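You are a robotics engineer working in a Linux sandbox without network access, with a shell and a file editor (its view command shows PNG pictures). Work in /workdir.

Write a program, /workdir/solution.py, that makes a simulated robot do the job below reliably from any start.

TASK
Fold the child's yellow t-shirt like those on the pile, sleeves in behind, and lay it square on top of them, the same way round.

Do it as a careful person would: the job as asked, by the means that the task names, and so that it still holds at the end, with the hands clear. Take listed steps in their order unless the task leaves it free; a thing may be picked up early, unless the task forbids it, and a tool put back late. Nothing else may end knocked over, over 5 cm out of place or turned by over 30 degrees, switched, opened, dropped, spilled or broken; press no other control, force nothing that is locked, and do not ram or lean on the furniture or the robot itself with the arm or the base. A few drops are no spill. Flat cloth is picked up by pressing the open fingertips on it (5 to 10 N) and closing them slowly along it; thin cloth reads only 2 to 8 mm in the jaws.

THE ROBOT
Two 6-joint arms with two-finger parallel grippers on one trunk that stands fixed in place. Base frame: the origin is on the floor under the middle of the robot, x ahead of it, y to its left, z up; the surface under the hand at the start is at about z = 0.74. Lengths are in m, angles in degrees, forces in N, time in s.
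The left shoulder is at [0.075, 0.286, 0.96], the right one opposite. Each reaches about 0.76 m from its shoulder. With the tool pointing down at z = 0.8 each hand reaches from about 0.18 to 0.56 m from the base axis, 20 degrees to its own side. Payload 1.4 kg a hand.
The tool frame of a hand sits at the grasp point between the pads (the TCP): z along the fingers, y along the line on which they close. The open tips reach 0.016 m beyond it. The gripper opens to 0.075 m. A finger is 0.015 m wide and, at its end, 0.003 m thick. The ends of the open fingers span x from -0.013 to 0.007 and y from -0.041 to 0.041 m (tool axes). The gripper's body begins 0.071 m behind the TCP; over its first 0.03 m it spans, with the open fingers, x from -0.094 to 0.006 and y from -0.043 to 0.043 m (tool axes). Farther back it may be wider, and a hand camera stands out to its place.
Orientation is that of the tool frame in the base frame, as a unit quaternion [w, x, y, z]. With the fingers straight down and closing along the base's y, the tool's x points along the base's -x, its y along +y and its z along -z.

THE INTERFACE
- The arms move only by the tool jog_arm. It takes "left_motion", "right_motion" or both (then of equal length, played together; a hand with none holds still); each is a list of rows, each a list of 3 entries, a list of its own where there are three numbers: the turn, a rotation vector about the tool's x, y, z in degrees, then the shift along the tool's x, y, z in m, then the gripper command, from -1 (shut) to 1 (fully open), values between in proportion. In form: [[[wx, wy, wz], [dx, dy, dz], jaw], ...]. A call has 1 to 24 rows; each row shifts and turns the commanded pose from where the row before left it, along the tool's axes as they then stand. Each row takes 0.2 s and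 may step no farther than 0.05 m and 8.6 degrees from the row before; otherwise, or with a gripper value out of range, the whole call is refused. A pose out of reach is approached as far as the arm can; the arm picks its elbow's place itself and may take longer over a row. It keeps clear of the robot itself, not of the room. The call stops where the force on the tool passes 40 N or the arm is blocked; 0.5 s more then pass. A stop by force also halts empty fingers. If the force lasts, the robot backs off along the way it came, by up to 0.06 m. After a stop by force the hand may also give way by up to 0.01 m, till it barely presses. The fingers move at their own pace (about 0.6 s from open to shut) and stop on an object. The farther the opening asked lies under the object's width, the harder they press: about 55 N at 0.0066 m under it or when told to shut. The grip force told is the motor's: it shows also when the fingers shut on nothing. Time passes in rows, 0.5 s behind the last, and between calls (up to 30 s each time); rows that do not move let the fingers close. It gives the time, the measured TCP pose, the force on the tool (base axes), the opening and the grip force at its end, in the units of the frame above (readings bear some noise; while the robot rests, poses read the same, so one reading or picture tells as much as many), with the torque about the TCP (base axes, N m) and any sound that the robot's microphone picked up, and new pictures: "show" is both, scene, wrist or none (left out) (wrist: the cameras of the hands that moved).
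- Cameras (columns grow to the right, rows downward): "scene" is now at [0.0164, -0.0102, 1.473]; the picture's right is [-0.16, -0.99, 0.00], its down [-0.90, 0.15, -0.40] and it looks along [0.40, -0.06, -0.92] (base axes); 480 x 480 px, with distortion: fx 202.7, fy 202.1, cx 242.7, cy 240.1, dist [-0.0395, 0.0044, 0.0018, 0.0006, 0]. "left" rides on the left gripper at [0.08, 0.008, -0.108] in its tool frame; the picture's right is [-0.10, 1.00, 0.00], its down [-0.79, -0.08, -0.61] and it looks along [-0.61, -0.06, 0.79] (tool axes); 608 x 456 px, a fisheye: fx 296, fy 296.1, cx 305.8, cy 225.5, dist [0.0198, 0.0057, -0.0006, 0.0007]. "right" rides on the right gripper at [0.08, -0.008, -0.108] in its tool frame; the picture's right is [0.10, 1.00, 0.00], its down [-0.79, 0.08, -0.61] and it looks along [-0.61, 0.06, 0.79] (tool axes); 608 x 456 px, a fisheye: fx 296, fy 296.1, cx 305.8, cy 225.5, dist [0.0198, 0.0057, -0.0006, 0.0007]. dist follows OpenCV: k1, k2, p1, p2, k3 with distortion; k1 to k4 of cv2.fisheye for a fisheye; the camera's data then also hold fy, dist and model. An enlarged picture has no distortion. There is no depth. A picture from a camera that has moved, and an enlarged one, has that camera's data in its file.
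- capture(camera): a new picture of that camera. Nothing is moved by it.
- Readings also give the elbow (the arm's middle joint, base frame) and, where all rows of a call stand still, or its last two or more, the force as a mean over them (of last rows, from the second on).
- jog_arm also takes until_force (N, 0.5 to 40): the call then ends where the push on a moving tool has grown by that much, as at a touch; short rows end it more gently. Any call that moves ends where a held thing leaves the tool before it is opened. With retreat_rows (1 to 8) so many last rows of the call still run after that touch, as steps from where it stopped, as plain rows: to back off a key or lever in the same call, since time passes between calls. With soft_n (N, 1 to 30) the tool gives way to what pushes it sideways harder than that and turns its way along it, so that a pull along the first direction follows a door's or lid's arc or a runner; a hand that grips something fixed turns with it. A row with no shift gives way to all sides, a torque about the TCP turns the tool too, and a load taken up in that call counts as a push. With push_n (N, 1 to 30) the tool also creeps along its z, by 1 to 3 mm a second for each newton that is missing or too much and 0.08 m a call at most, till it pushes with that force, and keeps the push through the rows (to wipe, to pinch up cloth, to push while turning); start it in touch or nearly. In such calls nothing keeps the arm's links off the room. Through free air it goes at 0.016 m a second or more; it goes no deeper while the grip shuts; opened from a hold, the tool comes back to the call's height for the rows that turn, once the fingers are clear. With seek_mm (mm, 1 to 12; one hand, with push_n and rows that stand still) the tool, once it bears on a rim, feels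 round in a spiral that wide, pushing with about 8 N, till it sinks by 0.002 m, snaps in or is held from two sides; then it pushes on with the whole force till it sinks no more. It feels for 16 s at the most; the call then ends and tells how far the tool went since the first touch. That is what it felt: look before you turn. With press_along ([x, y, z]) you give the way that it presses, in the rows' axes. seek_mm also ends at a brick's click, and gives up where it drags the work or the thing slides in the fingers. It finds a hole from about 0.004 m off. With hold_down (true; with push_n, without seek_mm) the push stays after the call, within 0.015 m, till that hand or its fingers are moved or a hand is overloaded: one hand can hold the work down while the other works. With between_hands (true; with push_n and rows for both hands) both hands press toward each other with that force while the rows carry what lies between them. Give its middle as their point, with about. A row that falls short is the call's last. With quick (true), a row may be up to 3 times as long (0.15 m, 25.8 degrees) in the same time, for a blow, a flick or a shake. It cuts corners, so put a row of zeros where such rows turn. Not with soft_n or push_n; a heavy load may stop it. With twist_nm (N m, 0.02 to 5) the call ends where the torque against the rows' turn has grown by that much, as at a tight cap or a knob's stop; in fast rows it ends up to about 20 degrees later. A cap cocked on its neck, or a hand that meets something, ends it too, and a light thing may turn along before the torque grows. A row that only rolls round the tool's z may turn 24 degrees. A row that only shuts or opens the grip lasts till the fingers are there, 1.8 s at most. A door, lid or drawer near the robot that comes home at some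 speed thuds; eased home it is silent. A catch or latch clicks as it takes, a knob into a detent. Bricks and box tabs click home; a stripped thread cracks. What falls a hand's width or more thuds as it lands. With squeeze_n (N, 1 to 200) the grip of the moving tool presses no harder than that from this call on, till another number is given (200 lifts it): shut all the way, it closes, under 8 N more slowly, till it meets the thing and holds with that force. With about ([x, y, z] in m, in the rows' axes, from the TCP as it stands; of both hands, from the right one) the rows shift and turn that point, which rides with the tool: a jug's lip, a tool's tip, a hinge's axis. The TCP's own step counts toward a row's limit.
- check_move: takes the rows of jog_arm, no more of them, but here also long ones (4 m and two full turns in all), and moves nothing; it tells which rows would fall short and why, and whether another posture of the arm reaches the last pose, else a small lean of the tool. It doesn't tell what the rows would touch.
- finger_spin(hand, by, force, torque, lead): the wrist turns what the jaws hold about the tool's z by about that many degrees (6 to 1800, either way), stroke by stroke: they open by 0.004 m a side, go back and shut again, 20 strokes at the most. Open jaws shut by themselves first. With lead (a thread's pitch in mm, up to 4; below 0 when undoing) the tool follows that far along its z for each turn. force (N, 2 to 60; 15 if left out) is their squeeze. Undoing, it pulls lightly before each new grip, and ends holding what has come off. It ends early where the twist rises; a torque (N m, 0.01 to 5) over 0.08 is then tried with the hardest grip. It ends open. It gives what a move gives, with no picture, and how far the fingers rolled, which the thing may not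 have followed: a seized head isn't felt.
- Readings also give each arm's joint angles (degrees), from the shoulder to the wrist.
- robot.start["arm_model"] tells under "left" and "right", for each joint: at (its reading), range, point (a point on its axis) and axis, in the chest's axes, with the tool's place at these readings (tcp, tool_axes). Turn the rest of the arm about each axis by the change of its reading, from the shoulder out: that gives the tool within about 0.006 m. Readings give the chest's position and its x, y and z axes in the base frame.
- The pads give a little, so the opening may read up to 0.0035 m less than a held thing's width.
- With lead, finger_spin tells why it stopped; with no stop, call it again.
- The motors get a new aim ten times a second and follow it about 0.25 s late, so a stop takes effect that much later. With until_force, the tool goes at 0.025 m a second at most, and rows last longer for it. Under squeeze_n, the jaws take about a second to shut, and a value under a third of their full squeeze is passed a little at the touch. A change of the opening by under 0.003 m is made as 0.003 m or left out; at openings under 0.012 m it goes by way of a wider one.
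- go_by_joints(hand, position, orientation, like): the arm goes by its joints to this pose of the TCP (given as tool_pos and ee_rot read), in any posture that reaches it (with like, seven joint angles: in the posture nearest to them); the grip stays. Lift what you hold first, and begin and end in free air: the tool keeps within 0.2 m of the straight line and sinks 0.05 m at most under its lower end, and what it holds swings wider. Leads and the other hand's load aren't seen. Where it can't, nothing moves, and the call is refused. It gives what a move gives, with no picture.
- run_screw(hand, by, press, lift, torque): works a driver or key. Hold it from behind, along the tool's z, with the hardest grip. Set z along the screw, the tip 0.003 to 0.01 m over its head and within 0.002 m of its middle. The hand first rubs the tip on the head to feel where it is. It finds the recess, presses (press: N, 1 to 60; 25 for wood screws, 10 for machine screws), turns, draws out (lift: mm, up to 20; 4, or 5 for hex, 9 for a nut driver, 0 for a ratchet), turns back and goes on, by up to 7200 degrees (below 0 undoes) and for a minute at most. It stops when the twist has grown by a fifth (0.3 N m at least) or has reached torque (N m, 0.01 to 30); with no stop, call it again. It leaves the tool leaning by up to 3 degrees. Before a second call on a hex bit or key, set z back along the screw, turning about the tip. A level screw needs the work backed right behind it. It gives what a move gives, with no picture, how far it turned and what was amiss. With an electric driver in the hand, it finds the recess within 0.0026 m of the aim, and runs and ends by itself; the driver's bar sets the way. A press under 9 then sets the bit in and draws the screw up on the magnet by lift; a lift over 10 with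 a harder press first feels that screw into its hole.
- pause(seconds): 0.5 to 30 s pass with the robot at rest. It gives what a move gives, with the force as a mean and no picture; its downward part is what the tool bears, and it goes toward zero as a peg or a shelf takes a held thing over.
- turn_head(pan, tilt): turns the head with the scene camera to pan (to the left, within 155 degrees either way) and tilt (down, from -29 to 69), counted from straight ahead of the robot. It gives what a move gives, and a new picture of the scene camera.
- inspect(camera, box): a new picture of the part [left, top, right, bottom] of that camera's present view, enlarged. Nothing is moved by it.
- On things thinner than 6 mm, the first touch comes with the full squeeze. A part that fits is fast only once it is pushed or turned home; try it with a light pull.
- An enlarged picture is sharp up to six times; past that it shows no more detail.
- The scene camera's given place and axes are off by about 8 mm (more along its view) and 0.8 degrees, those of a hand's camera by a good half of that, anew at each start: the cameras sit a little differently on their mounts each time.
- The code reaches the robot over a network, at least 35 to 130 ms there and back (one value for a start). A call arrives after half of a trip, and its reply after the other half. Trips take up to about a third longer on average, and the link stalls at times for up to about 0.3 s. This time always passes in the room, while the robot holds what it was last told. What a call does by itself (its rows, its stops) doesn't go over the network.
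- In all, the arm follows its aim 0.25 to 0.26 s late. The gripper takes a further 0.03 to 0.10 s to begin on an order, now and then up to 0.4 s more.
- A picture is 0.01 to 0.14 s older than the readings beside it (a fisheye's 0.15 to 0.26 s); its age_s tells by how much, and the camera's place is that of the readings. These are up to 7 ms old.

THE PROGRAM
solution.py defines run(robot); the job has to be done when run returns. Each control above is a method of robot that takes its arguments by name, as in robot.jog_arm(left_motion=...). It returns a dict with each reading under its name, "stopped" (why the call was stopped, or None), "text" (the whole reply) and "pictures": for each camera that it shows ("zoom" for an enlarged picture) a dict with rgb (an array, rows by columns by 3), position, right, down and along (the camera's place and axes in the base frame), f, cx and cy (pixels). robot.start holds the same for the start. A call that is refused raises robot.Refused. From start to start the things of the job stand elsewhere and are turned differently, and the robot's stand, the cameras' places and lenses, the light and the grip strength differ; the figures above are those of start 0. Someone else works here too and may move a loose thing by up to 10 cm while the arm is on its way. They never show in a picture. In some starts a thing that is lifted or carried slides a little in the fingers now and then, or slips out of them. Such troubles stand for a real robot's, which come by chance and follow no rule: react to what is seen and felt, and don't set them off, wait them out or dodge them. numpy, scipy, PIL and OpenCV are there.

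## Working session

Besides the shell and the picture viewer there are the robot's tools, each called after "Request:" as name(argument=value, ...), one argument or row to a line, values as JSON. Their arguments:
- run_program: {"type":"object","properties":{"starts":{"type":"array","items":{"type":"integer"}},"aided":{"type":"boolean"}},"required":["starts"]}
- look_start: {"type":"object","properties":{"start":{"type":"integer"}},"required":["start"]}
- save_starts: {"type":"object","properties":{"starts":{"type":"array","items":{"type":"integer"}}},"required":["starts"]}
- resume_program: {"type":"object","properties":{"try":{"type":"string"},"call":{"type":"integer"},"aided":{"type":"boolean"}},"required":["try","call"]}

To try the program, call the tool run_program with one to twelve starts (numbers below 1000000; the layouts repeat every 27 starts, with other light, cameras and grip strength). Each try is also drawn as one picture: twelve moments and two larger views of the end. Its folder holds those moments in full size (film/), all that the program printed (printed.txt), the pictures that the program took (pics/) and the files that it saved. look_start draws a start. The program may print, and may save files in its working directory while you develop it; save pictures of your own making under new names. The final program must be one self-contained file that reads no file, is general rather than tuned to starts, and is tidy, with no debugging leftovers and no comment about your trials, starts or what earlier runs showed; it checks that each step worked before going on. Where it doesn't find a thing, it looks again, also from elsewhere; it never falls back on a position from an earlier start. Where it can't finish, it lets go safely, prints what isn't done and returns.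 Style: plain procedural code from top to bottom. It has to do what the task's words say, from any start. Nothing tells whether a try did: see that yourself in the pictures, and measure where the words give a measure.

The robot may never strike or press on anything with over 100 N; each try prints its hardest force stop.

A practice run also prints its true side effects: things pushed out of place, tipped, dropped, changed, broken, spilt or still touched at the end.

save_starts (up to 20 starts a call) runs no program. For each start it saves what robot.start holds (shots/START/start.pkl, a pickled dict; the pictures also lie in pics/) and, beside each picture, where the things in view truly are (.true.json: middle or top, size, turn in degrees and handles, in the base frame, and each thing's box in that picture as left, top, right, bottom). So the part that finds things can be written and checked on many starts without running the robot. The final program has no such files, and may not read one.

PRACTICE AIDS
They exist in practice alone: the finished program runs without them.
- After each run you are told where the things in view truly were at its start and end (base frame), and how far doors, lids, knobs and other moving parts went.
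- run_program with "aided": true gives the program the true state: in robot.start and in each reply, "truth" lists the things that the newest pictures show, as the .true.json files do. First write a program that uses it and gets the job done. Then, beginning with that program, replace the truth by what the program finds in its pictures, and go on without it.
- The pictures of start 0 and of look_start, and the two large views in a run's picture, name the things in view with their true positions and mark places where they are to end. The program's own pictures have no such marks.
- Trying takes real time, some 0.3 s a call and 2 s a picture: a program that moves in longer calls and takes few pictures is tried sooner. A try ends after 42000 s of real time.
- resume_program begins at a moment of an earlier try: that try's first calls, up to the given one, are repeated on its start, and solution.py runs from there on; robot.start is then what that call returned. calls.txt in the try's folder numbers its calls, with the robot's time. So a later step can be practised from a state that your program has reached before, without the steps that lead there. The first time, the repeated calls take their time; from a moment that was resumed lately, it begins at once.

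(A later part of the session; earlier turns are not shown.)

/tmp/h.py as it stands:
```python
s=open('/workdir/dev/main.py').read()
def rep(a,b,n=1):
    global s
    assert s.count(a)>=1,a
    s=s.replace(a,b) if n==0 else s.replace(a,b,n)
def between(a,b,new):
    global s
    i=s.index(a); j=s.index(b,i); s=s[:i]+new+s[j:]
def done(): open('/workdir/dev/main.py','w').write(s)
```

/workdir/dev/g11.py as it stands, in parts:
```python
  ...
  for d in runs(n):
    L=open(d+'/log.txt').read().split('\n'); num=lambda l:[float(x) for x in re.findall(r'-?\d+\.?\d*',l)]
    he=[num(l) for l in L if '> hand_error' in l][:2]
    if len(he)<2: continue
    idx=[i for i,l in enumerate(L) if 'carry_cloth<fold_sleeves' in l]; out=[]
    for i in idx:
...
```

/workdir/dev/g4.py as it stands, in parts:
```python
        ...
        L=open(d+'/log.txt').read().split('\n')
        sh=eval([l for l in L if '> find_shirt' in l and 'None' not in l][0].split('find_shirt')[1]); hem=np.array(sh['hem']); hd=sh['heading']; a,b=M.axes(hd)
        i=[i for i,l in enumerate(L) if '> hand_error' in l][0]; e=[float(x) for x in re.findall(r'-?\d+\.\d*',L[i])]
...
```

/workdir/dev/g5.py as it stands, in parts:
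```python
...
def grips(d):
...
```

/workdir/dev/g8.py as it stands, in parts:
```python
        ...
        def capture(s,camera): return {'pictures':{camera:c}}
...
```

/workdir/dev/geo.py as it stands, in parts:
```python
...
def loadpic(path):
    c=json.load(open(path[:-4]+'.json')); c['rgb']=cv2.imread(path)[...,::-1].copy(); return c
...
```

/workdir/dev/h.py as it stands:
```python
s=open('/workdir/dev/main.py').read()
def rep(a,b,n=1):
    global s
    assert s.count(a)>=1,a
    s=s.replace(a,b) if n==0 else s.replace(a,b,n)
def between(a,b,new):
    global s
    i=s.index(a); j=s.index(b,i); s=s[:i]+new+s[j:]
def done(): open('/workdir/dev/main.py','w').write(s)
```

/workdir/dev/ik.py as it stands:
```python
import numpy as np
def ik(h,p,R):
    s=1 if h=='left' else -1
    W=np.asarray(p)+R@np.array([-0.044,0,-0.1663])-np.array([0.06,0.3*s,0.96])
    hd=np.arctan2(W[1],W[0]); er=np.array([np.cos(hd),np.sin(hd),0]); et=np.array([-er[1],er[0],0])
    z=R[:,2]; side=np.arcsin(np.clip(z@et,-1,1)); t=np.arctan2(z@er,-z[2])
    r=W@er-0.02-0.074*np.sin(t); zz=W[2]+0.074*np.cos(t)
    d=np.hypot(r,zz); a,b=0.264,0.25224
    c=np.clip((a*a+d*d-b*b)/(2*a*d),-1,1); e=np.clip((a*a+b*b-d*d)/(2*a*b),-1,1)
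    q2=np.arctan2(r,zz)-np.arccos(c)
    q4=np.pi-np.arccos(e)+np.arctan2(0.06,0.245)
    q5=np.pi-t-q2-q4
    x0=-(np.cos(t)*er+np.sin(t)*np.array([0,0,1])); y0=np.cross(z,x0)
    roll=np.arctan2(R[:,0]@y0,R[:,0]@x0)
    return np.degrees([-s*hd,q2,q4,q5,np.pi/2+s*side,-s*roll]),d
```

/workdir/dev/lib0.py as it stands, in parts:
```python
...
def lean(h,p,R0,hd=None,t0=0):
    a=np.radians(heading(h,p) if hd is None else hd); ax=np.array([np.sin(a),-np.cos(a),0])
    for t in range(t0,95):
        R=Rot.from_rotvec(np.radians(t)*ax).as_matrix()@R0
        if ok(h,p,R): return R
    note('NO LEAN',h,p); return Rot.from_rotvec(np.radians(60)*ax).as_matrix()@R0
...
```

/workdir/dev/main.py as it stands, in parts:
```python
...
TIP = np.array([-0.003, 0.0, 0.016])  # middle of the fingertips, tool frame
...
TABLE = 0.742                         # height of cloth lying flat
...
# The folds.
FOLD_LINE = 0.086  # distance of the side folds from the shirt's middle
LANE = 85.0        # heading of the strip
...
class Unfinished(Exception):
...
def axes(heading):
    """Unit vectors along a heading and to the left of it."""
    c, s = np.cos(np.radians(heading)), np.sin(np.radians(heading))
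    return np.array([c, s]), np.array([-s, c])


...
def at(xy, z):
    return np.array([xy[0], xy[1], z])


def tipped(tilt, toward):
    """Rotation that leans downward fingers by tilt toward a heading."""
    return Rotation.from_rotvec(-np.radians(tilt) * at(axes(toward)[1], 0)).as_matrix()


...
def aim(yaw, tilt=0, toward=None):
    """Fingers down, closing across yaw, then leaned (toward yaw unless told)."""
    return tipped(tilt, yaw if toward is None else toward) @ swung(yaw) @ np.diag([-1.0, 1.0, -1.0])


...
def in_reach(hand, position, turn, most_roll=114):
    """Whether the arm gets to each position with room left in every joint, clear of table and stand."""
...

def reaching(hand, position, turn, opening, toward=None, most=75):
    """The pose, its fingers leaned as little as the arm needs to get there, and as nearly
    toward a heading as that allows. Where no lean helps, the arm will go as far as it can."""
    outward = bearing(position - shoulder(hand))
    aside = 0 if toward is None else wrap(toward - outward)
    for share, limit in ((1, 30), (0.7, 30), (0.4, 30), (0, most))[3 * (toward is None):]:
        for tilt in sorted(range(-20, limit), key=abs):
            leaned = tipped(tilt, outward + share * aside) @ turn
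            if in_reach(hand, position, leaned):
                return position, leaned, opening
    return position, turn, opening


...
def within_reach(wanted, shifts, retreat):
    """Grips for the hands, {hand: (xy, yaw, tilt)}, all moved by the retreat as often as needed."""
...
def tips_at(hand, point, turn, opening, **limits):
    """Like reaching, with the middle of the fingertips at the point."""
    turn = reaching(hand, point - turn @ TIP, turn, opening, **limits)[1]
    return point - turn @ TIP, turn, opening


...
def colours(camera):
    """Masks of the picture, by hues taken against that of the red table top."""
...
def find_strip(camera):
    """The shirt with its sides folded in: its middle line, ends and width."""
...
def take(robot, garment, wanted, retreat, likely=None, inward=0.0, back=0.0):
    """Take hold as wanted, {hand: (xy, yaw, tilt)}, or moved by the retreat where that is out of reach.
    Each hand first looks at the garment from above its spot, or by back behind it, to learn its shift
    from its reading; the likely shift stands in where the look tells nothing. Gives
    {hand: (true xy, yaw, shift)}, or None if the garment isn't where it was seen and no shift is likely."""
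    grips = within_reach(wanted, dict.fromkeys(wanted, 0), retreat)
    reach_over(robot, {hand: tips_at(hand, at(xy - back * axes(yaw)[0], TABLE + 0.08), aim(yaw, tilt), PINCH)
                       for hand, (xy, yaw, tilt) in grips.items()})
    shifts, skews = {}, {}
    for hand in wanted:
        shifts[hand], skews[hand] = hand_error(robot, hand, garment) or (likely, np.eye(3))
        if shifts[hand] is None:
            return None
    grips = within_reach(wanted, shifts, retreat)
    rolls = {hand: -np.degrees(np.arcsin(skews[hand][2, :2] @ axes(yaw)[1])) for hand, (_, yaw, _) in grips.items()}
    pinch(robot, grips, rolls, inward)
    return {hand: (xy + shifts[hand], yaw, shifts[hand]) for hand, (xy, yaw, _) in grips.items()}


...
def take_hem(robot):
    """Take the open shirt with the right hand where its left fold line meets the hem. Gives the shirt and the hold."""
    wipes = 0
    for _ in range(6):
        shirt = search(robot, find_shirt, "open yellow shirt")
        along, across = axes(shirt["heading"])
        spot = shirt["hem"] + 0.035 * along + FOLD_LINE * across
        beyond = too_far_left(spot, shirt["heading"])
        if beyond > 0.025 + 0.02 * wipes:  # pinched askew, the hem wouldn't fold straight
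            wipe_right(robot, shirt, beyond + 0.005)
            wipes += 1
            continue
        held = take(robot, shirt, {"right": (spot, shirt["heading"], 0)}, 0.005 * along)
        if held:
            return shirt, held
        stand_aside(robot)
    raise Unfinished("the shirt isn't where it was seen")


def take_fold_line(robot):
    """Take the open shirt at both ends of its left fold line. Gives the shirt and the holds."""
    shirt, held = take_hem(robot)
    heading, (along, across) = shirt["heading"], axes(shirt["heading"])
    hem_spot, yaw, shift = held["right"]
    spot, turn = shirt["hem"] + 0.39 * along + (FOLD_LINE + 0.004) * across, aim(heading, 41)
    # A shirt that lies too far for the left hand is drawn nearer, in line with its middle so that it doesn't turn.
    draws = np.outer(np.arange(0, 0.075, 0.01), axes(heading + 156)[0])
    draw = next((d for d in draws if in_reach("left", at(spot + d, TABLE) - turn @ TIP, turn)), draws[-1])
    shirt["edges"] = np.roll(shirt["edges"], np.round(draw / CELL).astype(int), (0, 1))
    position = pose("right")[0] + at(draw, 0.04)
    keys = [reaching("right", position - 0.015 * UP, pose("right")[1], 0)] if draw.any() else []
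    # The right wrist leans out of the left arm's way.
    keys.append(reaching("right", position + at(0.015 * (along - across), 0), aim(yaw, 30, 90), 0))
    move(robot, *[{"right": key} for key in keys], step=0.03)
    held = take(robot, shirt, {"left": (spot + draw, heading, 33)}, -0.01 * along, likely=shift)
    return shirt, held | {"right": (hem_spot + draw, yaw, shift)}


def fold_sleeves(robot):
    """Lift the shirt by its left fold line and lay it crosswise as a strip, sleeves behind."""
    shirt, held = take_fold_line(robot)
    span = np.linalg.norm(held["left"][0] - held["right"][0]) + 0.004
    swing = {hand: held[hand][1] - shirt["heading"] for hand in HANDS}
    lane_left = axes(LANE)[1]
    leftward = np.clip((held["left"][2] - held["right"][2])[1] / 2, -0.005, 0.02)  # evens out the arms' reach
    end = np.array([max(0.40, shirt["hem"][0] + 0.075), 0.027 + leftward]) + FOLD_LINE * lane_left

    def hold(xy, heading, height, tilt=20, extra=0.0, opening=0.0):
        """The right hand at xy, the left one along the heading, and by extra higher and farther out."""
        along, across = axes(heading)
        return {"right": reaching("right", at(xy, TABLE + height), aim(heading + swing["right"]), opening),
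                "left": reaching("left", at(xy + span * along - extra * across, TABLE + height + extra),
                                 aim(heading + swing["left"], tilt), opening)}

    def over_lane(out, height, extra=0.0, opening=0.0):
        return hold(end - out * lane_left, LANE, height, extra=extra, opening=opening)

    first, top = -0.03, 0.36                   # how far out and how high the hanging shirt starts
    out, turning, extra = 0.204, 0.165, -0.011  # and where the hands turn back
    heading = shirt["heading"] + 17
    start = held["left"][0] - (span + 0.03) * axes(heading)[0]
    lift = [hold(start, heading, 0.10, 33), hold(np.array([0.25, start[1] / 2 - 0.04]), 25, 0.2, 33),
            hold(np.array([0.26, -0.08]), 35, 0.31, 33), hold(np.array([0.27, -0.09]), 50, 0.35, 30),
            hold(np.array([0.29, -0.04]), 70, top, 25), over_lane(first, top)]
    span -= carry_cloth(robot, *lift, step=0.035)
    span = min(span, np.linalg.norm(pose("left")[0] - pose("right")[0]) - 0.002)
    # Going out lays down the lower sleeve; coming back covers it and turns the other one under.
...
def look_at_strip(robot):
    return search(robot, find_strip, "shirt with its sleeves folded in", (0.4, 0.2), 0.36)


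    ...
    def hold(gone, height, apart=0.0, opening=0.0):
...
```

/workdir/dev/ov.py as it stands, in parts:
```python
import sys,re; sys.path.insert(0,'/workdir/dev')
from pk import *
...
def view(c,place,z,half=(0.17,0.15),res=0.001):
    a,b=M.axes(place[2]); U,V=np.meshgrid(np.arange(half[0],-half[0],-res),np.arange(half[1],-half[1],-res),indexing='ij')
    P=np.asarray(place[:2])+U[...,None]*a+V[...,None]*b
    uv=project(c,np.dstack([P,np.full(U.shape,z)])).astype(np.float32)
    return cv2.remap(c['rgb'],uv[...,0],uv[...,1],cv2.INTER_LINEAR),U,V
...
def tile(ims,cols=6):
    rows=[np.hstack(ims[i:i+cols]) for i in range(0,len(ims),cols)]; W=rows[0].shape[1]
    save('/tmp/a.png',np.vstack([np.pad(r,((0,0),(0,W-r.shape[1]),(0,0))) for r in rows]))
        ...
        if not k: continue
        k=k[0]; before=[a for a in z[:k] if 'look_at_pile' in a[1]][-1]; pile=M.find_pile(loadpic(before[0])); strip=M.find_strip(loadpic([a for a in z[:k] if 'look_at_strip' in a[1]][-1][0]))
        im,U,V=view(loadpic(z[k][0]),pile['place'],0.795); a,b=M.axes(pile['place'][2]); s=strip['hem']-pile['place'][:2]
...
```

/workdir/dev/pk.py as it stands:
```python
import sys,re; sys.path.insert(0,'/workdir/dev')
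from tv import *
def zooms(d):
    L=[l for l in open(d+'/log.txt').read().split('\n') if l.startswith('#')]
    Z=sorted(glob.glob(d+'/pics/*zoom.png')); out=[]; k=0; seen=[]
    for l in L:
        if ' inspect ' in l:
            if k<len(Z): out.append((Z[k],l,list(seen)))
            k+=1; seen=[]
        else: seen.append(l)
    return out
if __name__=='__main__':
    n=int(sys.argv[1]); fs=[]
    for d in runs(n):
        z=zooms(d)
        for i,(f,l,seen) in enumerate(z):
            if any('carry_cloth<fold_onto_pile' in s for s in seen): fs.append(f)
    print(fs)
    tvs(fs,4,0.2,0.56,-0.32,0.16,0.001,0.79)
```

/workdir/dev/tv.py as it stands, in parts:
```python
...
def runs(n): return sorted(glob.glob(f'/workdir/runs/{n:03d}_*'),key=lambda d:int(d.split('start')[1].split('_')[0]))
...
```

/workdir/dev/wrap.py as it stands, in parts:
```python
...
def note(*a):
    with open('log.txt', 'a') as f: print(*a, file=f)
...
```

View /tmp/a.png

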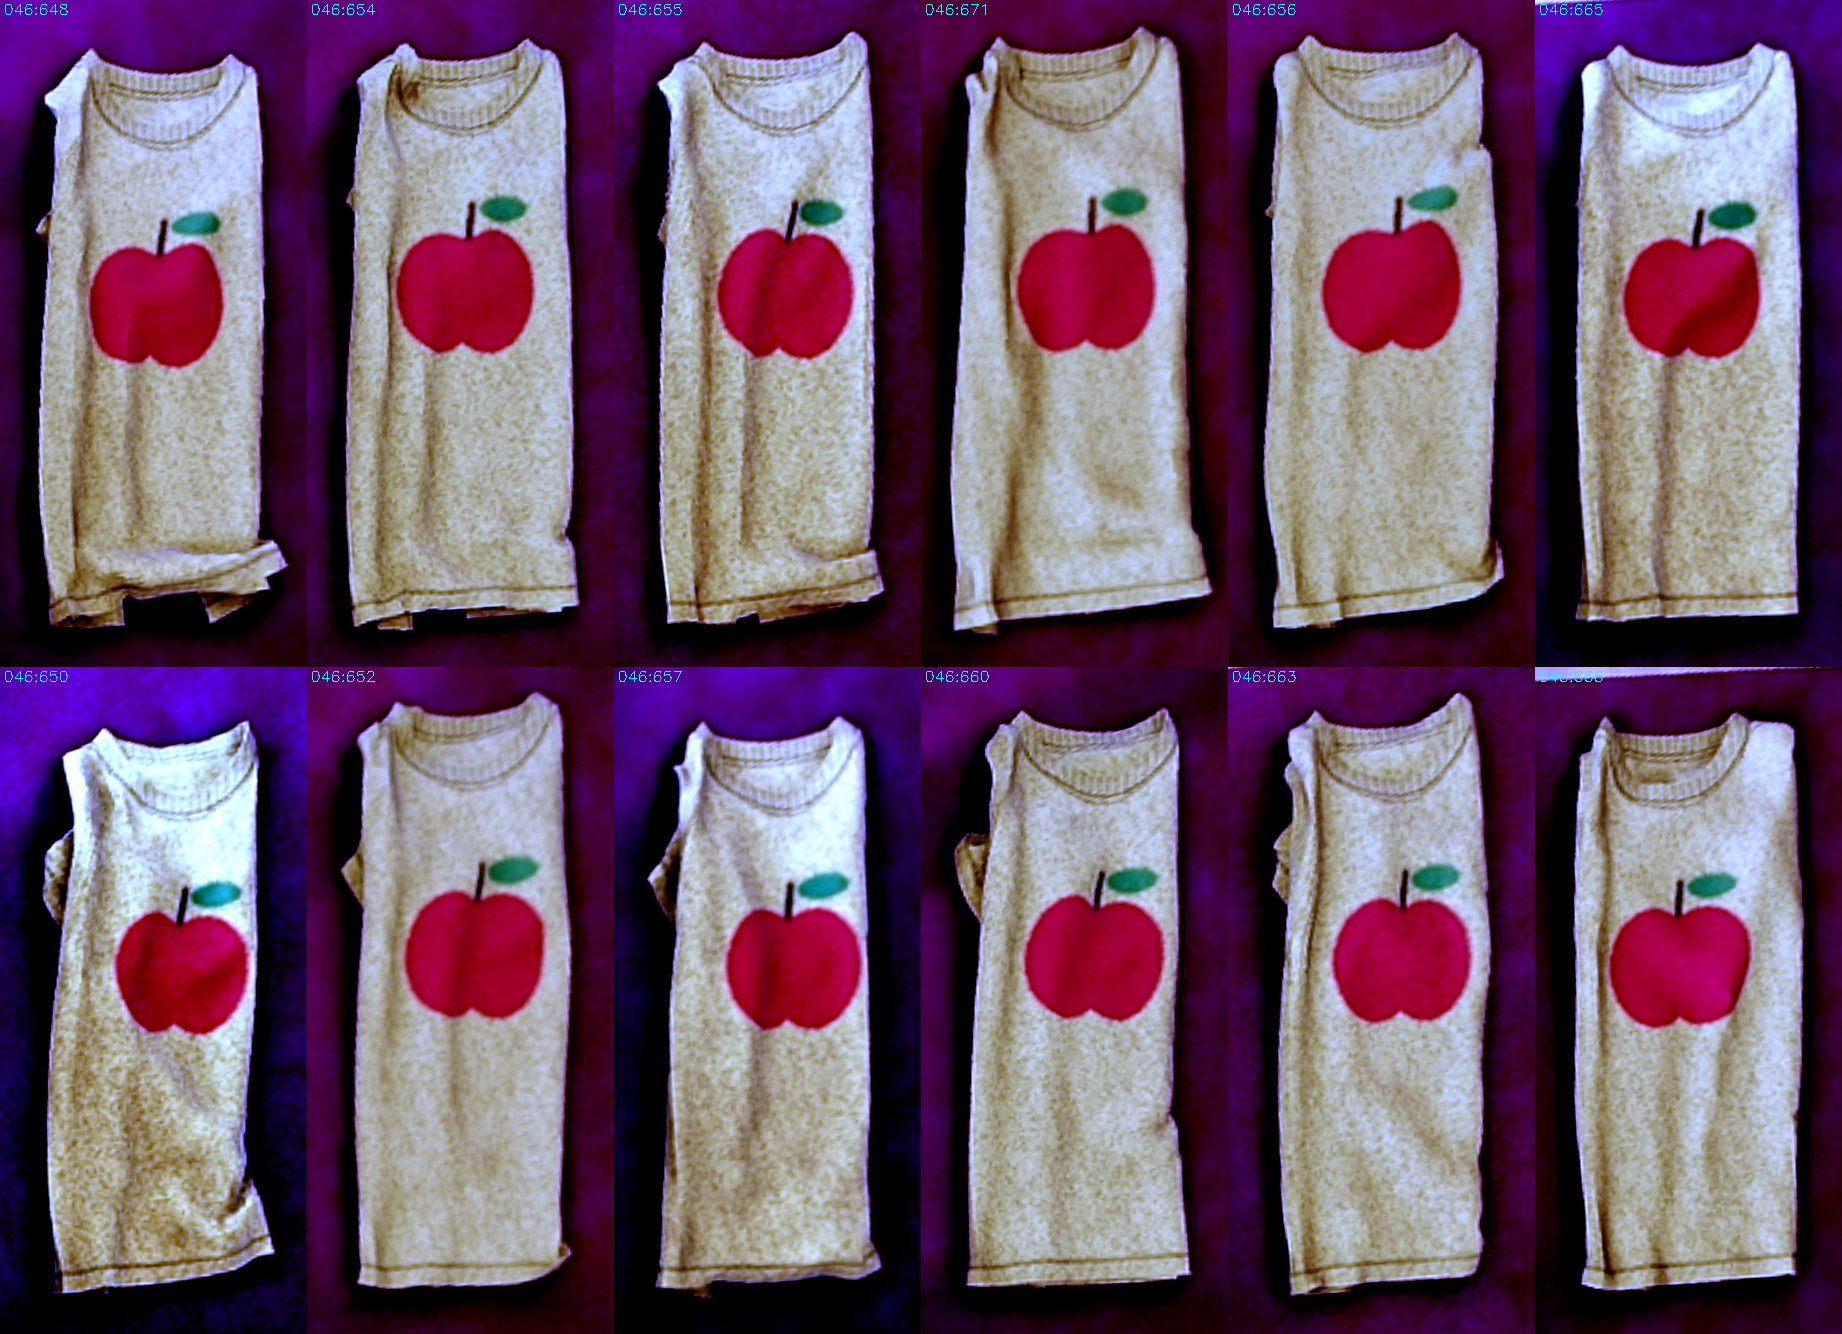

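```bash
cd /workdir; cat > dev/g14.py <<'E'
import sys; sys.path.insert(0,'/workdir/dev')
from ov import *
rows=[]; num=lambda l:[float(x) for x in re.findall(r'-?\d+\.?\d*',l)]
for n in map(int,sys.argv[1:]):
  for d in runs(n):
    z=zooms(d); b=[x for x in z if 'look_at_strip' in x[1]]
    if not b: continue
    c=loadpic(b[0][0]); s=M.find_strip(c)
    L=open(d+'/log.txt').read().split('\n')
    v=num([l for l in L if '> find_shirt' in l][-1]); sh={'hem':np.array(v[:2]),'heading':v[2]}
    if not s: continue
    he=[num(l) for l in L if '> hand_error' in l][:2]
    al,ac=M.axes(sh['heading']); near=sh['hem']+0.035*al+0.086*ac
    g=M.within_reach({'right':(near,sh['heading'],0)},{'right':np.array(he[0][:2])/1000},0.005*al)['right']
    back=(g[0]+np.array(he[0][:2])/1000-near)@al
    idx=[i for i,l in enumerate(L) if 'carry_cloth<fold_sleeves' in l][-4:]; lean=[]
    for i in idx:
        p=np.array(num(L[i+2])[:3]); t=M.reaching('right',p,M.aim(85+g[1]-sh['heading']),0)[1]; lean.append(int(np.degrees(np.arcsin(t[:2,2]@M.axes(85)[0]))))
    A,B=M.axes(s['heading'])
    im,_,_=view(c,np.r_[s['hem']+0.08*A,s['heading']],0.748,half=(0.11,0.11),res=0.0012)
    gg=im.astype(np.float32); y=M.colours({'rgb':im})['yellow']; m=np.median(gg[y],0); im=np.clip((gg/m-1)*2.2*170+170,0,255).astype(np.uint8)
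    t=f"{d.split('start')[1]} sw{g[1]-sh['heading']:+.0f} ln{g[2]:+.0f} b{back*1000:.0f}"
    cv2.putText(im,t,(3,178),0,0.45,(0,255,255),1)
    rows.append((g[2],f"run{n} {t:22s} hem {sh['hem'].round(2)} err {he[0]} lane lean {lean}",im))
rows.sort(key=lambda r:r[0])
if len(rows)<15:
  for r in rows: print(r[1])
tile([r[2] for r in rows],10)
E
python3 dev/g14.py 46; python3 dev/g14.py 43 44 45 46
```

```text
run46 648 sw+0 ln-9 b0       hem [ 0.17 -0.06] err [-10.0, 15.0, 2.9, -2.7, 2.4] lane lean [22, 13, 3, 0]
run46 652 sw+0 ln-9 b0       hem [ 0.2  -0.01] err [19.0, -12.0, 0.6, -1.4, 1.4] lane lean [22, 14, 5, 0]
run46 654 sw+0 ln-9 b0       hem [ 0.23 -0.01] err [0.0, -14.0, -0.4, -1.8, -1.7] lane lean [22, 15, 5, 0]
run46 655 sw+0 ln-9 b0       hem [ 0.26 -0.04] err [29.0, -14.0, -1.1, 1.6, -0.1] lane lean [24, 16, 5, 0]
run46 656 sw+0 ln-9 b-0      hem [0.22 0.  ] err [-10.0, -2.0, 1.3, -3.6, -0.4] lane lean [23, 13, 4, 0]
run46 657 sw+0 ln-9 b0       hem [0.19 0.01] err [-0.0, -9.0, 1.4, -2.4, -1.4] lane lean [22, 15, 5, 0]
run46 660 sw+0 ln-9 b0       hem [ 0.18 -0.04] err [-7.0, -27.0, -1.3, -0.9, 1.5] lane lean [24, 15, 4, 0]
run46 671 sw-20 ln-7 b0      hem [0.26 0.05] err [20.0, -29.0, -3.6, 3.4, 0.2] lane lean [26, 17, 5, 0]
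run46 650 sw+0 ln-1 b0       hem [ 0.25 -0.01] err [-8.0, -38.0, -1.9, 3.0, -2.4] lane lean [24, 15, 5, 0]
run46 663 sw+0 ln-1 b0       hem [ 0.26 -0.14] err [-2.0, -37.0, -0.6, 0.5, 1.5] lane lean [23, 14, 3, 0]
run46 665 sw+0 ln-1 b0       hem [ 0.27 -0.08] err [-13.0, 0.0, 2.5, -0.8, -2.2] lane lean [21, 15, 4, 0]
run46 666 sw+0 ln-1 b0       hem [ 0.27 -0.11] err [-17.0, -18.0, 0.8, 2.4, 2.2] lane lean [23, 15, 5, 0]
```

View /tmp/a.png

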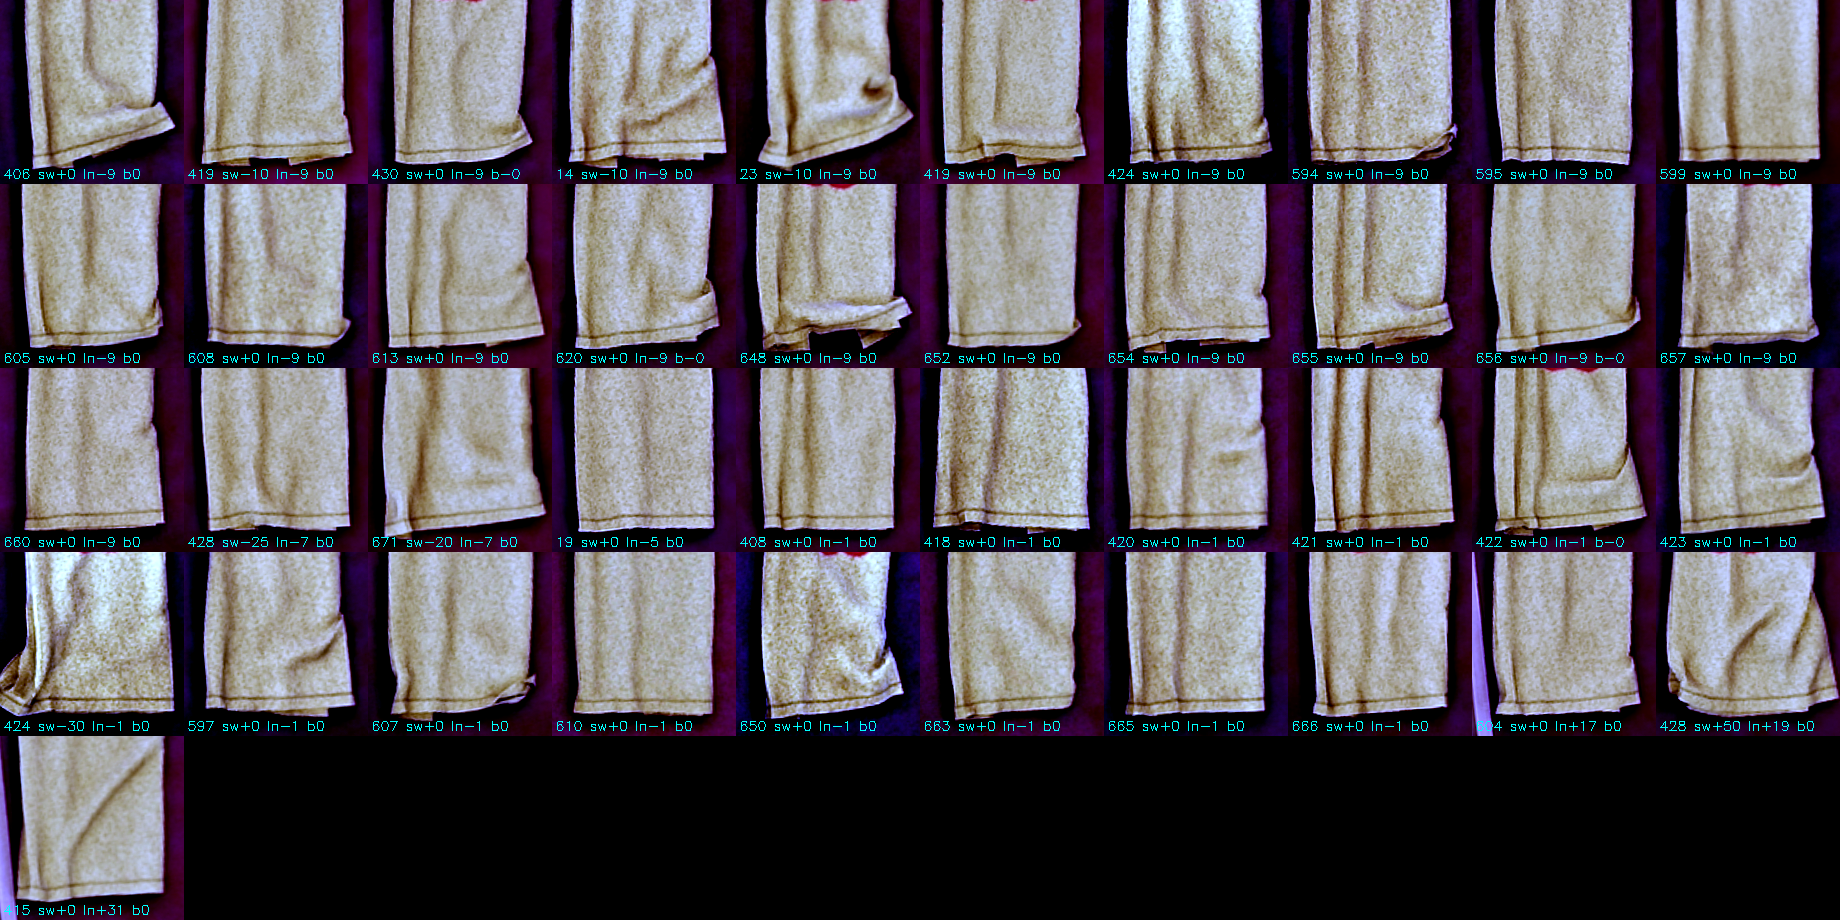

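```bash
cd /workdir; cat > /tmp/t.py <<'E'
import sys; sys.path.insert(0,'/workdir/dev')
import main as M, numpy as np
from ik import ik
np.set_printoptions(precision=2,suppress=True)
ll=M.axes(85)[1]
for lw in (-0.005,0.02):
  end=np.array([0.40,0.027+lw])+0.086*ll
  for out,h in ((-0.03,0.36),(0.048,0.295),(0.126,0.23),(0.204,0.165),(0.158,0.1325),(0.112,0.1),(0.066,0.0675),(0.02,0.035)):
    p=M.at(end-out*ll,M.TABLE+h); t=M.reaching('right',p,M.aim(85),0)[1]
    res=[]
    for inp in (-15,-9,0,5,10,15):
        r=next((a for a in range(0,75) if M.in_reach('right',p,M.tipped(a,-5)@M.aim(85,inp))),None); res.append(r)
    print(lw,p,'now along/across',np.degrees(np.arcsin(t[:2,2]@M.axes(85)[0])).round(),np.degrees(np.arcsin(t[:2,2]@M.axes(-5)[0])).round(),'across needed',res)
E
python3 /tmp/t.py
```

```text
-0.005 [0.28 0.03 1.1 ] now along/across 22.0 12.0 across needed [None, None, 53, 42, 32, 23]
-0.005 [0.36 0.03 1.04] now along/across 14.0 11.0 across needed [60, 44, 29, 22, 15, 9]
-0.005 [0.44 0.02 0.97] now along/across 13.0 13.0 across needed [47, 37, 25, 20, 14, 9]
-0.005 [0.52 0.01 0.91] now along/across 14.0 18.0 across needed [51, 42, 31, 26, 21, 17]
-0.005 [0.47 0.02 0.87] now along/across 9.0 10.0 across needed [39, 29, 18, 13, 8, 3]
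-0.005 [0.43 0.02 0.84] now along/across 2.0 2.0 across needed [26, 16, 4, 0, 0, 0]
-0.005 [0.38 0.02 0.81] now along/across 0.0 0.0 across needed [12, 2, 0, 0, 0, 0]
-0.005 [0.33 0.03 0.78] now along/across 0.0 0.0 across needed [0, 0, 0, 0, 0, 0]
0.02 [0.28 0.06 1.1 ] now along/across 24.0 12.0 across needed [None, None, 60, 47, 37, 28]
0.02 [0.36 0.05 1.04] now along/across 17.0 12.0 across needed [74, 52, 36, 28, 21, 15]
0.02 [0.44 0.04 0.97] now along/across 15.0 14.0 across needed [58, 46, 32, 26, 20, 15]
0.02 [0.52 0.04 0.91] now along/across 17.0 19.0 across needed [61, 50, 37, 31, 26, 21]
0.02 [0.47 0.04 0.87] now along/across 12.0 12.0 across needed [50, 38, 25, 19, 13, 8]
0.02 [0.43 0.04 0.84] now along/across 5.0 5.0 across needed [38, 25, 11, 5, 0, 0]
0.02 [0.38 0.05 0.81] now along/across 0.0 0.0 across needed [24, 12, 0, 0, 0, 0]
0.02 [0.33 0.05 0.78] now along/across 0.0 0.0 across needed [10, 0, 0, 0, 0, 0]
```

```bash
cd /workdir; python3 - <<'E'
exec(open('/workdir/dev/h.py').read())
rep('''def reaching(hand, position, turn, opening, toward=None, most=75):
    """The pose, its fingers leaned as little as the arm needs to get there, and as nearly
    toward a heading as that allows. Where no lean helps, the arm will go as far as it can."""''',
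'''def reaching(hand, position, turn, opening, toward=None, within=30, most=75):
    """The pose, its fingers leaned as little as the arm needs to get there, and as nearly toward
    a heading as a lean within a limit allows. Where no lean helps, the arm will go as far as it can."""''')
rep("((1, 30), (0.7, 30), (0.4, 30), (0, most))","((1, within), (0.7, within), (0.4, within), (0, most))")
rep("FOLD_LINE = 0.086  # distance of the side folds from the shirt's middle","FOLD_LINE = 0.082  # distance of the side folds from the shirt's middle")
rep('''spot = shirt["hem"] + 0.035 * along + FOLD_LINE * across''','''spot = shirt["hem"] + 0.03 * along + (FOLD_LINE - 0.004) * across''')
rep('''{hand: (true xy, yaw, shift)}, or None''','''{hand: (true xy, yaw, shift, tilt)}, or None''')
rep('''    return {hand: (xy + shifts[hand], yaw, shifts[hand]) for hand, (xy, yaw, _) in grips.items()}''',
'''    return {hand: (xy + shifts[hand], yaw, shifts[hand], tilt) for hand, (xy, yaw, tilt) in grips.items()}''')
rep('''hem_spot, yaw, shift = held["right"]''','''hem_spot, yaw, shift, tilt = held["right"]''')
rep('''(hem_spot + draw, yaw, shift)}''','''(hem_spot + draw, yaw, shift, tilt)}''')
rep("0.027 + leftward]) + FOLD_LINE * lane_left","0.023 + leftward]) + FOLD_LINE * lane_left")
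rep('''        return hold(end - out * lane_left, LANE, height, extra=extra, opening=opening)
''','''        """Here the right hand leans across the fold line only; leaned along it, it would buckle the hem."""
        xy, turn = end - out * lane_left, aim(LANE + swing["right"], held["right"][3] - 3)
        right = tips_at("right", at(xy, TABLE + height - TIP[2]), turn, opening, toward=LANE - 90, within=43)
        return hold(xy, LANE, height, extra=extra, opening=opening) | {"right": right}
''')
rep("out, turning, extra = 0.204, 0.165, -0.011","out, turning, extra = 0.202, 0.162, -0.004")
done()
E
cat > dev/wrap_strip.py <<'E'

_fs = fold_sleeves
def fold_sleeves(robot):
    _fs(robot)
    s = look_at_strip(robot)
    r = robot.capture(camera='scene')
    note('TRUTH', r.get('truth'))
    raise SystemError('strip only')
E
python3 dev/dry2.py 0 4 18 23 6 7 -e; cat dev/main.py dev/wrap.py dev/wrap_strip.py > solution.py; python3 -c "import solution"; cp dev/main.py dev/main_047.py
```

```text
Done: the shirt is folded and lies square on the pile.
0 [ 0.41 -0.52] 10 t 245 bad 0  7
Done: the shirt is folded and lies square on the pile.
4 [ 0.42 -0.44] -15 t 222 bad 0  6
Done: the shirt is folded and lies square on the pile.
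18 [ 0.53 -0.52] -20 t 286 bad 0  9
Done: the shirt is folded and lies square on the pile.
23 [ 0.37 -0.26] 10 t 275 bad 0  7
Done: the shirt is folded and lies square on the pile.
6 [ 0.36 -0.46] -11 t 260 bad 3  8
      75 push_pile/pp right [ 0.298 -0.217  0.744] [ -4.  29. 142.  18.  66. 120.] 0.224
      76 push_pile/pp right [ 0.294 -0.222  0.75 ] [ -7.  26. 148.  12.  65. 119.] 0.203
Done: the shirt is folded and lies square on the pile.
7 [ 0.39 -0.47] 2 t 255 bad 0  8
```

Request:
run_program(
  starts=[648,650,652,654,655,656,657,660,663,665,666,671],
  aided=true,
)

```text
start 648: the program ran to its end; ended at 55 s after 28 calls; force stops 0; side effects: none; picture: runs/047_start648/film.png
truly, at the start (base frame, m): yellow t-shirt middle [0.4, -0.06, 0.742], its own corners (two of the hem, then the upper outer ends) [[0.169, 0.107, 0.742], [0.168, -0.226, 0.742], [0.515, -0.312, 0.743], [0.515, 0.192, 0.743]], the middle of its top edge [0.603, -0.06, 0.742], 100% lying open
truly, at the end (base frame, m): yellow t-shirt middle [0.392, 0.225, 0.749], its own corners (two of the hem, then the upper outer ends) [[0.36, 0.002, 0.742], [0.403, -0.007, 0.742], [0.352, 0.321, 0.751], [0.448, 0.332, 0.745]], the middle of its top edge [0.414, 0.423, 0.742], 46% lying open; folded teal t-shirt middle [0.408, -0.523, 0.771], turned -80.0 degrees; folded white t-shirt middle [0.419, -0.511, 0.75], turned -83.0 degrees
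FAIL strip only

start 650: the program ran to its end; ended at 61 s after 33 calls; force stops 0; side effects: none; picture: runs/047_start650/film.png
truly, at the start (base frame, m): yellow t-shirt middle [0.499, -0.017, 0.742], its own corners (two of the hem, then the upper outer ends) [[0.278, 0.162, 0.742], [0.258, -0.17, 0.742], [0.599, -0.276, 0.743], [0.628, 0.228, 0.743]], the middle of its top edge [0.702, -0.029, 0.742], 100% lying open; folded teal t-shirt middle [0.431, -0.464, 0.771], turned -61.0 degrees; folded white t-shirt middle [0.438, -0.46, 0.75], turned -64.0 degrees
truly, at the end (base frame, m): yellow t-shirt middle [0.399, 0.22, 0.748], its own corners (two of the hem, then the upper outer ends) [[0.326, -0.001, 0.742], [0.429, 0.006, 0.742], [0.349, 0.311, 0.741], [0.472, 0.305, 0.746]], the middle of its top edge [0.419, 0.415, 0.742], 48% lying open; folded teal t-shirt middle [0.431, -0.464, 0.771], turned -61.0 degrees; folded white t-shirt middle [0.438, -0.46, 0.75], turned -64.0 degrees
FAIL strip only

start 652: the program ran to its end; ended at 58 s after 28 calls; force stops 0; side effects: none; picture: runs/047_start652/film.png
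truly, at the start (base frame, m): yellow t-shirt middle [0.421, -0.012, 0.742], its own corners (two of the hem, then the upper outer ends) [[0.193, 0.16, 0.742], [0.186, -0.173, 0.742], [0.53, -0.267, 0.743], [0.541, 0.238, 0.743]], the middle of its top edge [0.624, -0.017, 0.742], 100% lying open; folded teal t-shirt middle [0.422, -0.437, 0.771], turned -105.0 degrees
truly, at the end (base frame, m): yellow t-shirt middle [0.392, 0.221, 0.748], its own corners (two of the hem, then the upper outer ends) [[0.358, -0.001, 0.742], [0.429, -0.011, 0.742], [0.327, 0.319, 0.741], [0.467, 0.32, 0.746]], the middle of its top edge [0.407, 0.419, 0.742], 49% lying open; folded teal t-shirt middle [0.422, -0.437, 0.771], turned -105.0 degrees; folded white t-shirt middle [0.432, -0.436, 0.75], turned -108.0 degrees
FAIL strip only

start 654: the program ran to its end; ended at 57 s after 28 calls; force stops 0; side effects: none; picture: runs/047_start654/film.png
truly, at the start (base frame, m): yellow t-shirt middle [0.461, -0.007, 0.742], its own corners (two of the hem, then the upper outer ends) [[0.226, 0.154, 0.742], [0.234, -0.179, 0.742], [0.582, -0.256, 0.743], [0.57, 0.248, 0.743]], the middle of its top edge [0.664, -0.002, 0.742], 100% lying open; folded teal t-shirt middle [0.361, -0.461, 0.771], turned -101.0 degrees
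truly, at the end (base frame, m): yellow t-shirt middle [0.395, 0.246, 0.747], its own corners (two of the hem, then the upper outer ends) [[0.355, 0.02, 0.742], [0.395, 0.022, 0.742], [0.319, 0.332, 0.742], [0.454, 0.34, 0.745]], the middle of its top edge [0.414, 0.446, 0.742], 47% lying open; folded teal t-shirt middle [0.361, -0.461, 0.771], turned -101.0 degrees; folded white t-shirt middle [0.371, -0.463, 0.75], turned -104.0 degrees
FAIL strip only

start 655: the program ran to its end; ended at 56 s after 27 calls; force stops 0; side effects: none; picture: runs/047_start655/film.png
truly, at the start (base frame, m): yellow t-shirt middle [0.466, -0.05, 0.742], its own corners (two of the hem, then the upper outer ends) [[0.236, 0.118, 0.742], [0.233, -0.214, 0.742], [0.579, -0.303, 0.743], [0.583, 0.201, 0.743]], the middle of its top edge [0.669, -0.052, 0.742], 100% lying open; folded teal t-shirt middle [0.389, -0.471, 0.771], turned -88.0 degrees; folded white t-shirt middle [0.399, -0.467, 0.75], turned -91.0 degrees
truly, at the end (base frame, m): yellow t-shirt middle [0.399, 0.225, 0.747], its own corners (two of the hem, then the upper outer ends) [[0.354, -0.003, 0.742], [0.372, 0.002, 0.742], [0.324, 0.338, 0.741], [0.475, 0.322, 0.745]], the middle of its top edge [0.432, 0.422, 0.742], 46% lying open; folded teal t-shirt middle [0.389, -0.471, 0.771], turned -88.0 degrees; folded white t-shirt middle [0.399, -0.467, 0.75], turned -91.0 degrees
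FAIL strip only

start 656: the program ran to its end; ended at 64 s after 32 calls; force stops 0; side effects: none; picture: runs/047_start656/film.png
truly, at the start (base frame, m): yellow t-shirt middle [0.451, 0.04, 0.742], its own corners (two of the hem, then the upper outer ends) [[0.21, 0.192, 0.742], [0.231, -0.14, 0.742], [0.581, -0.204, 0.743], [0.55, 0.299, 0.743]], the middle of its top edge [0.654, 0.053, 0.742], 100% lying open; folded teal t-shirt middle [0.35, -0.418, 0.771], turned -79.0 degrees; folded white t-shirt middle [0.361, -0.406, 0.75], turned -82.0 degrees
truly, at the end (base frame, m): yellow t-shirt middle [0.388, 0.205, 0.75], its own corners (two of the hem, then the upper outer ends) [[0.337, -0.021, 0.742], [0.402, 0.011, 0.742], [0.326, 0.274, 0.741], [0.435, 0.282, 0.747]], the middle of its top edge [0.413, 0.399, 0.742], 44% lying open; folded teal t-shirt middle [0.35, -0.418, 0.771], turned -79.0 degrees; folded white t-shirt middle [0.361, -0.406, 0.75], turned -82.0 degrees
FAIL strip only

start 657: the program ran to its end; ended at 56 s after 28 calls; force stops 0; side effects: none; picture: runs/047_start657/film.png
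truly, at the start (base frame, m): yellow t-shirt middle [0.429, 0.023, 0.742], its own corners (two of the hem, then the upper outer ends) [[0.193, 0.184, 0.742], [0.202, -0.149, 0.742], [0.55, -0.226, 0.743], [0.537, 0.279, 0.743]], the middle of its top edge [0.632, 0.029, 0.742], 100% lying open; folded teal t-shirt middle [0.392, -0.407, 0.771], turned -94.0 degrees; folded white t-shirt middle [0.402, -0.408, 0.75], turned -97.0 degrees
truly, at the end (base frame, m): yellow t-shirt middle [0.397, 0.231, 0.748], its own corners (two of the hem, then the upper outer ends) [[0.352, 0.0, 0.742], [0.393, 0.002, 0.742], [0.346, 0.32, 0.741], [0.453, 0.323, 0.745]], the middle of its top edge [0.414, 0.428, 0.742], 48% lying open; folded teal t-shirt middle [0.392, -0.407, 0.771], turned -94.0 degrees; folded white t-shirt middle [0.402, -0.408, 0.75], turned -97.0 degrees
FAIL strip only

start 660: the program ran to its end; ended at 53 s after 28 calls; force stops 0; side effects: none; picture: runs/047_start660/film.png
truly, at the start (base frame, m): yellow t-shirt middle [0.419, -0.058, 0.742], its own corners (two of the hem, then the upper outer ends) [[0.202, 0.127, 0.742], [0.175, -0.204, 0.742], [0.513, -0.318, 0.743], [0.554, 0.185, 0.743]], the middle of its top edge [0.621, -0.074, 0.742], 100% lying open; folded teal t-shirt middle [0.321, -0.515, 0.771], turned -104.0 degrees; folded white t-shirt middle [0.331, -0.515, 0.75], turned -106.0 degrees
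truly, at the end (base frame, m): yellow t-shirt middle [0.401, 0.219, 0.747], its own corners (two of the hem, then the upper outer ends) [[0.35, -0.01, 0.742], [0.412, -0.009, 0.741], [0.339, 0.325, 0.741], [0.477, 0.319, 0.747]], the middle of its top edge [0.415, 0.415, 0.742], 49% lying open; folded teal t-shirt middle [0.321, -0.515, 0.771], turned -104.0 degrees; folded white t-shirt middle [0.331, -0.515, 0.75], turned -106.0 degrees
FAIL strip only

start 663: the program ran to its end; ended at 55 s after 27 calls; force stops 0; side effects: none; picture: runs/047_start663/film.png
truly, at the start (base frame, m): yellow t-shirt middle [0.489, -0.133, 0.742], its own corners (two of the hem, then the upper outer ends) [[0.259, 0.035, 0.742], [0.256, -0.298, 0.742], [0.602, -0.386, 0.743], [0.606, 0.118, 0.743]], the middle of its top edge [0.692, -0.134, 0.742], 100% lying open; folded teal t-shirt middle [0.378, -0.508, 0.771], turned -97.0 degrees; folded white t-shirt middle [0.388, -0.512, 0.75], turned -100.0 degrees
truly, at the end (base frame, m): yellow t-shirt middle [0.396, 0.22, 0.748], its own corners (two of the hem, then the upper outer ends) [[0.352, -0.006, 0.742], [0.416, 0.002, 0.742], [0.343, 0.299, 0.741], [0.465, 0.314, 0.748]], the middle of its top edge [0.411, 0.42, 0.742], 49% lying open; folded teal t-shirt middle [0.378, -0.508, 0.771], turned -97.0 degrees; folded white t-shirt middle [0.388, -0.512, 0.75], turned -100.0 degrees
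FAIL strip only

start 665: the program ran to its end; ended at 52 s after 27 calls; force stops 0; side effects: none; picture: runs/047_start665/film.png
truly, at the start (base frame, m): yellow t-shirt middle [0.509, -0.107, 0.742], its own corners (two of the hem, then the upper outer ends) [[0.292, 0.078, 0.742], [0.265, -0.254, 0.742], [0.603, -0.367, 0.743], [0.644, 0.136, 0.743]], the middle of its top edge [0.711, -0.123, 0.742], 100% lying open
truly, at the end (base frame, m): yellow t-shirt middle [0.393, 0.226, 0.749], its own corners (two of the hem, then the upper outer ends) [[0.35, 0.0, 0.742], [0.432, -0.001, 0.742], [0.356, 0.304, 0.741], [0.455, 0.319, 0.745]], the middle of its top edge [0.416, 0.418, 0.742], 48% lying open
FAIL strip only

start 666: the program ran to its end; ended at 58 s after 27 calls; force stops 0; side effects: none; picture: runs/047_start666/film.png
truly, at the start (base frame, m): yellow t-shirt middle [0.512, -0.112, 0.742], its own corners (two of the hem, then the upper outer ends) [[0.287, 0.063, 0.742], [0.275, -0.27, 0.742], [0.617, -0.369, 0.743], [0.636, 0.136, 0.743]], the middle of its top edge [0.715, -0.12, 0.742], 100% lying open; folded teal t-shirt middle [0.532, -0.52, 0.771], turned -110.0 degrees; folded white t-shirt middle [0.541, -0.518, 0.75], turned -112.0 degrees
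truly, at the end (base frame, m): yellow t-shirt middle [0.398, 0.237, 0.748], its own corners (two of the hem, then the upper outer ends) [[0.361, 0.008, 0.742], [0.415, 0.015, 0.741], [0.353, 0.353, 0.741], [0.459, 0.332, 0.748]], the middle of its top edge [0.413, 0.435, 0.742], 49% lying open
FAIL strip only

start 671: the program ran to its end; ended at 94 s after 44 calls; force stops 0; side effects: none; picture: runs/047_start671/film.png
truly, at the start (base frame, m): yellow t-shirt middle [0.484, 0.096, 0.742], its own corners (two of the hem, then the upper outer ends) [[0.259, 0.27, 0.742], [0.247, -0.062, 0.742], [0.59, -0.16, 0.743], [0.608, 0.344, 0.743]], the middle of its top edge [0.687, 0.089, 0.742], 100% lying open; folded teal t-shirt middle [0.366, -0.262, 0.771], turned -80.0 degrees; folded white t-shirt middle [0.377, -0.251, 0.75], turned -83.0 degrees
truly, at the end (base frame, m): yellow t-shirt middle [0.397, 0.199, 0.749], its own corners (two of the hem, then the upper outer ends) [[0.346, -0.031, 0.742], [0.397, -0.014, 0.742], [0.357, 0.317, 0.741], [0.452, 0.283, 0.744]], the middle of its top edge [0.416, 0.391, 0.742], 45% lying open; folded teal t-shirt middle [0.366, -0.262, 0.771], turned -80.0 degrees; folded white t-shirt middle [0.377, -0.251, 0.75], turned -83.0 degrees
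FAIL strip only
```

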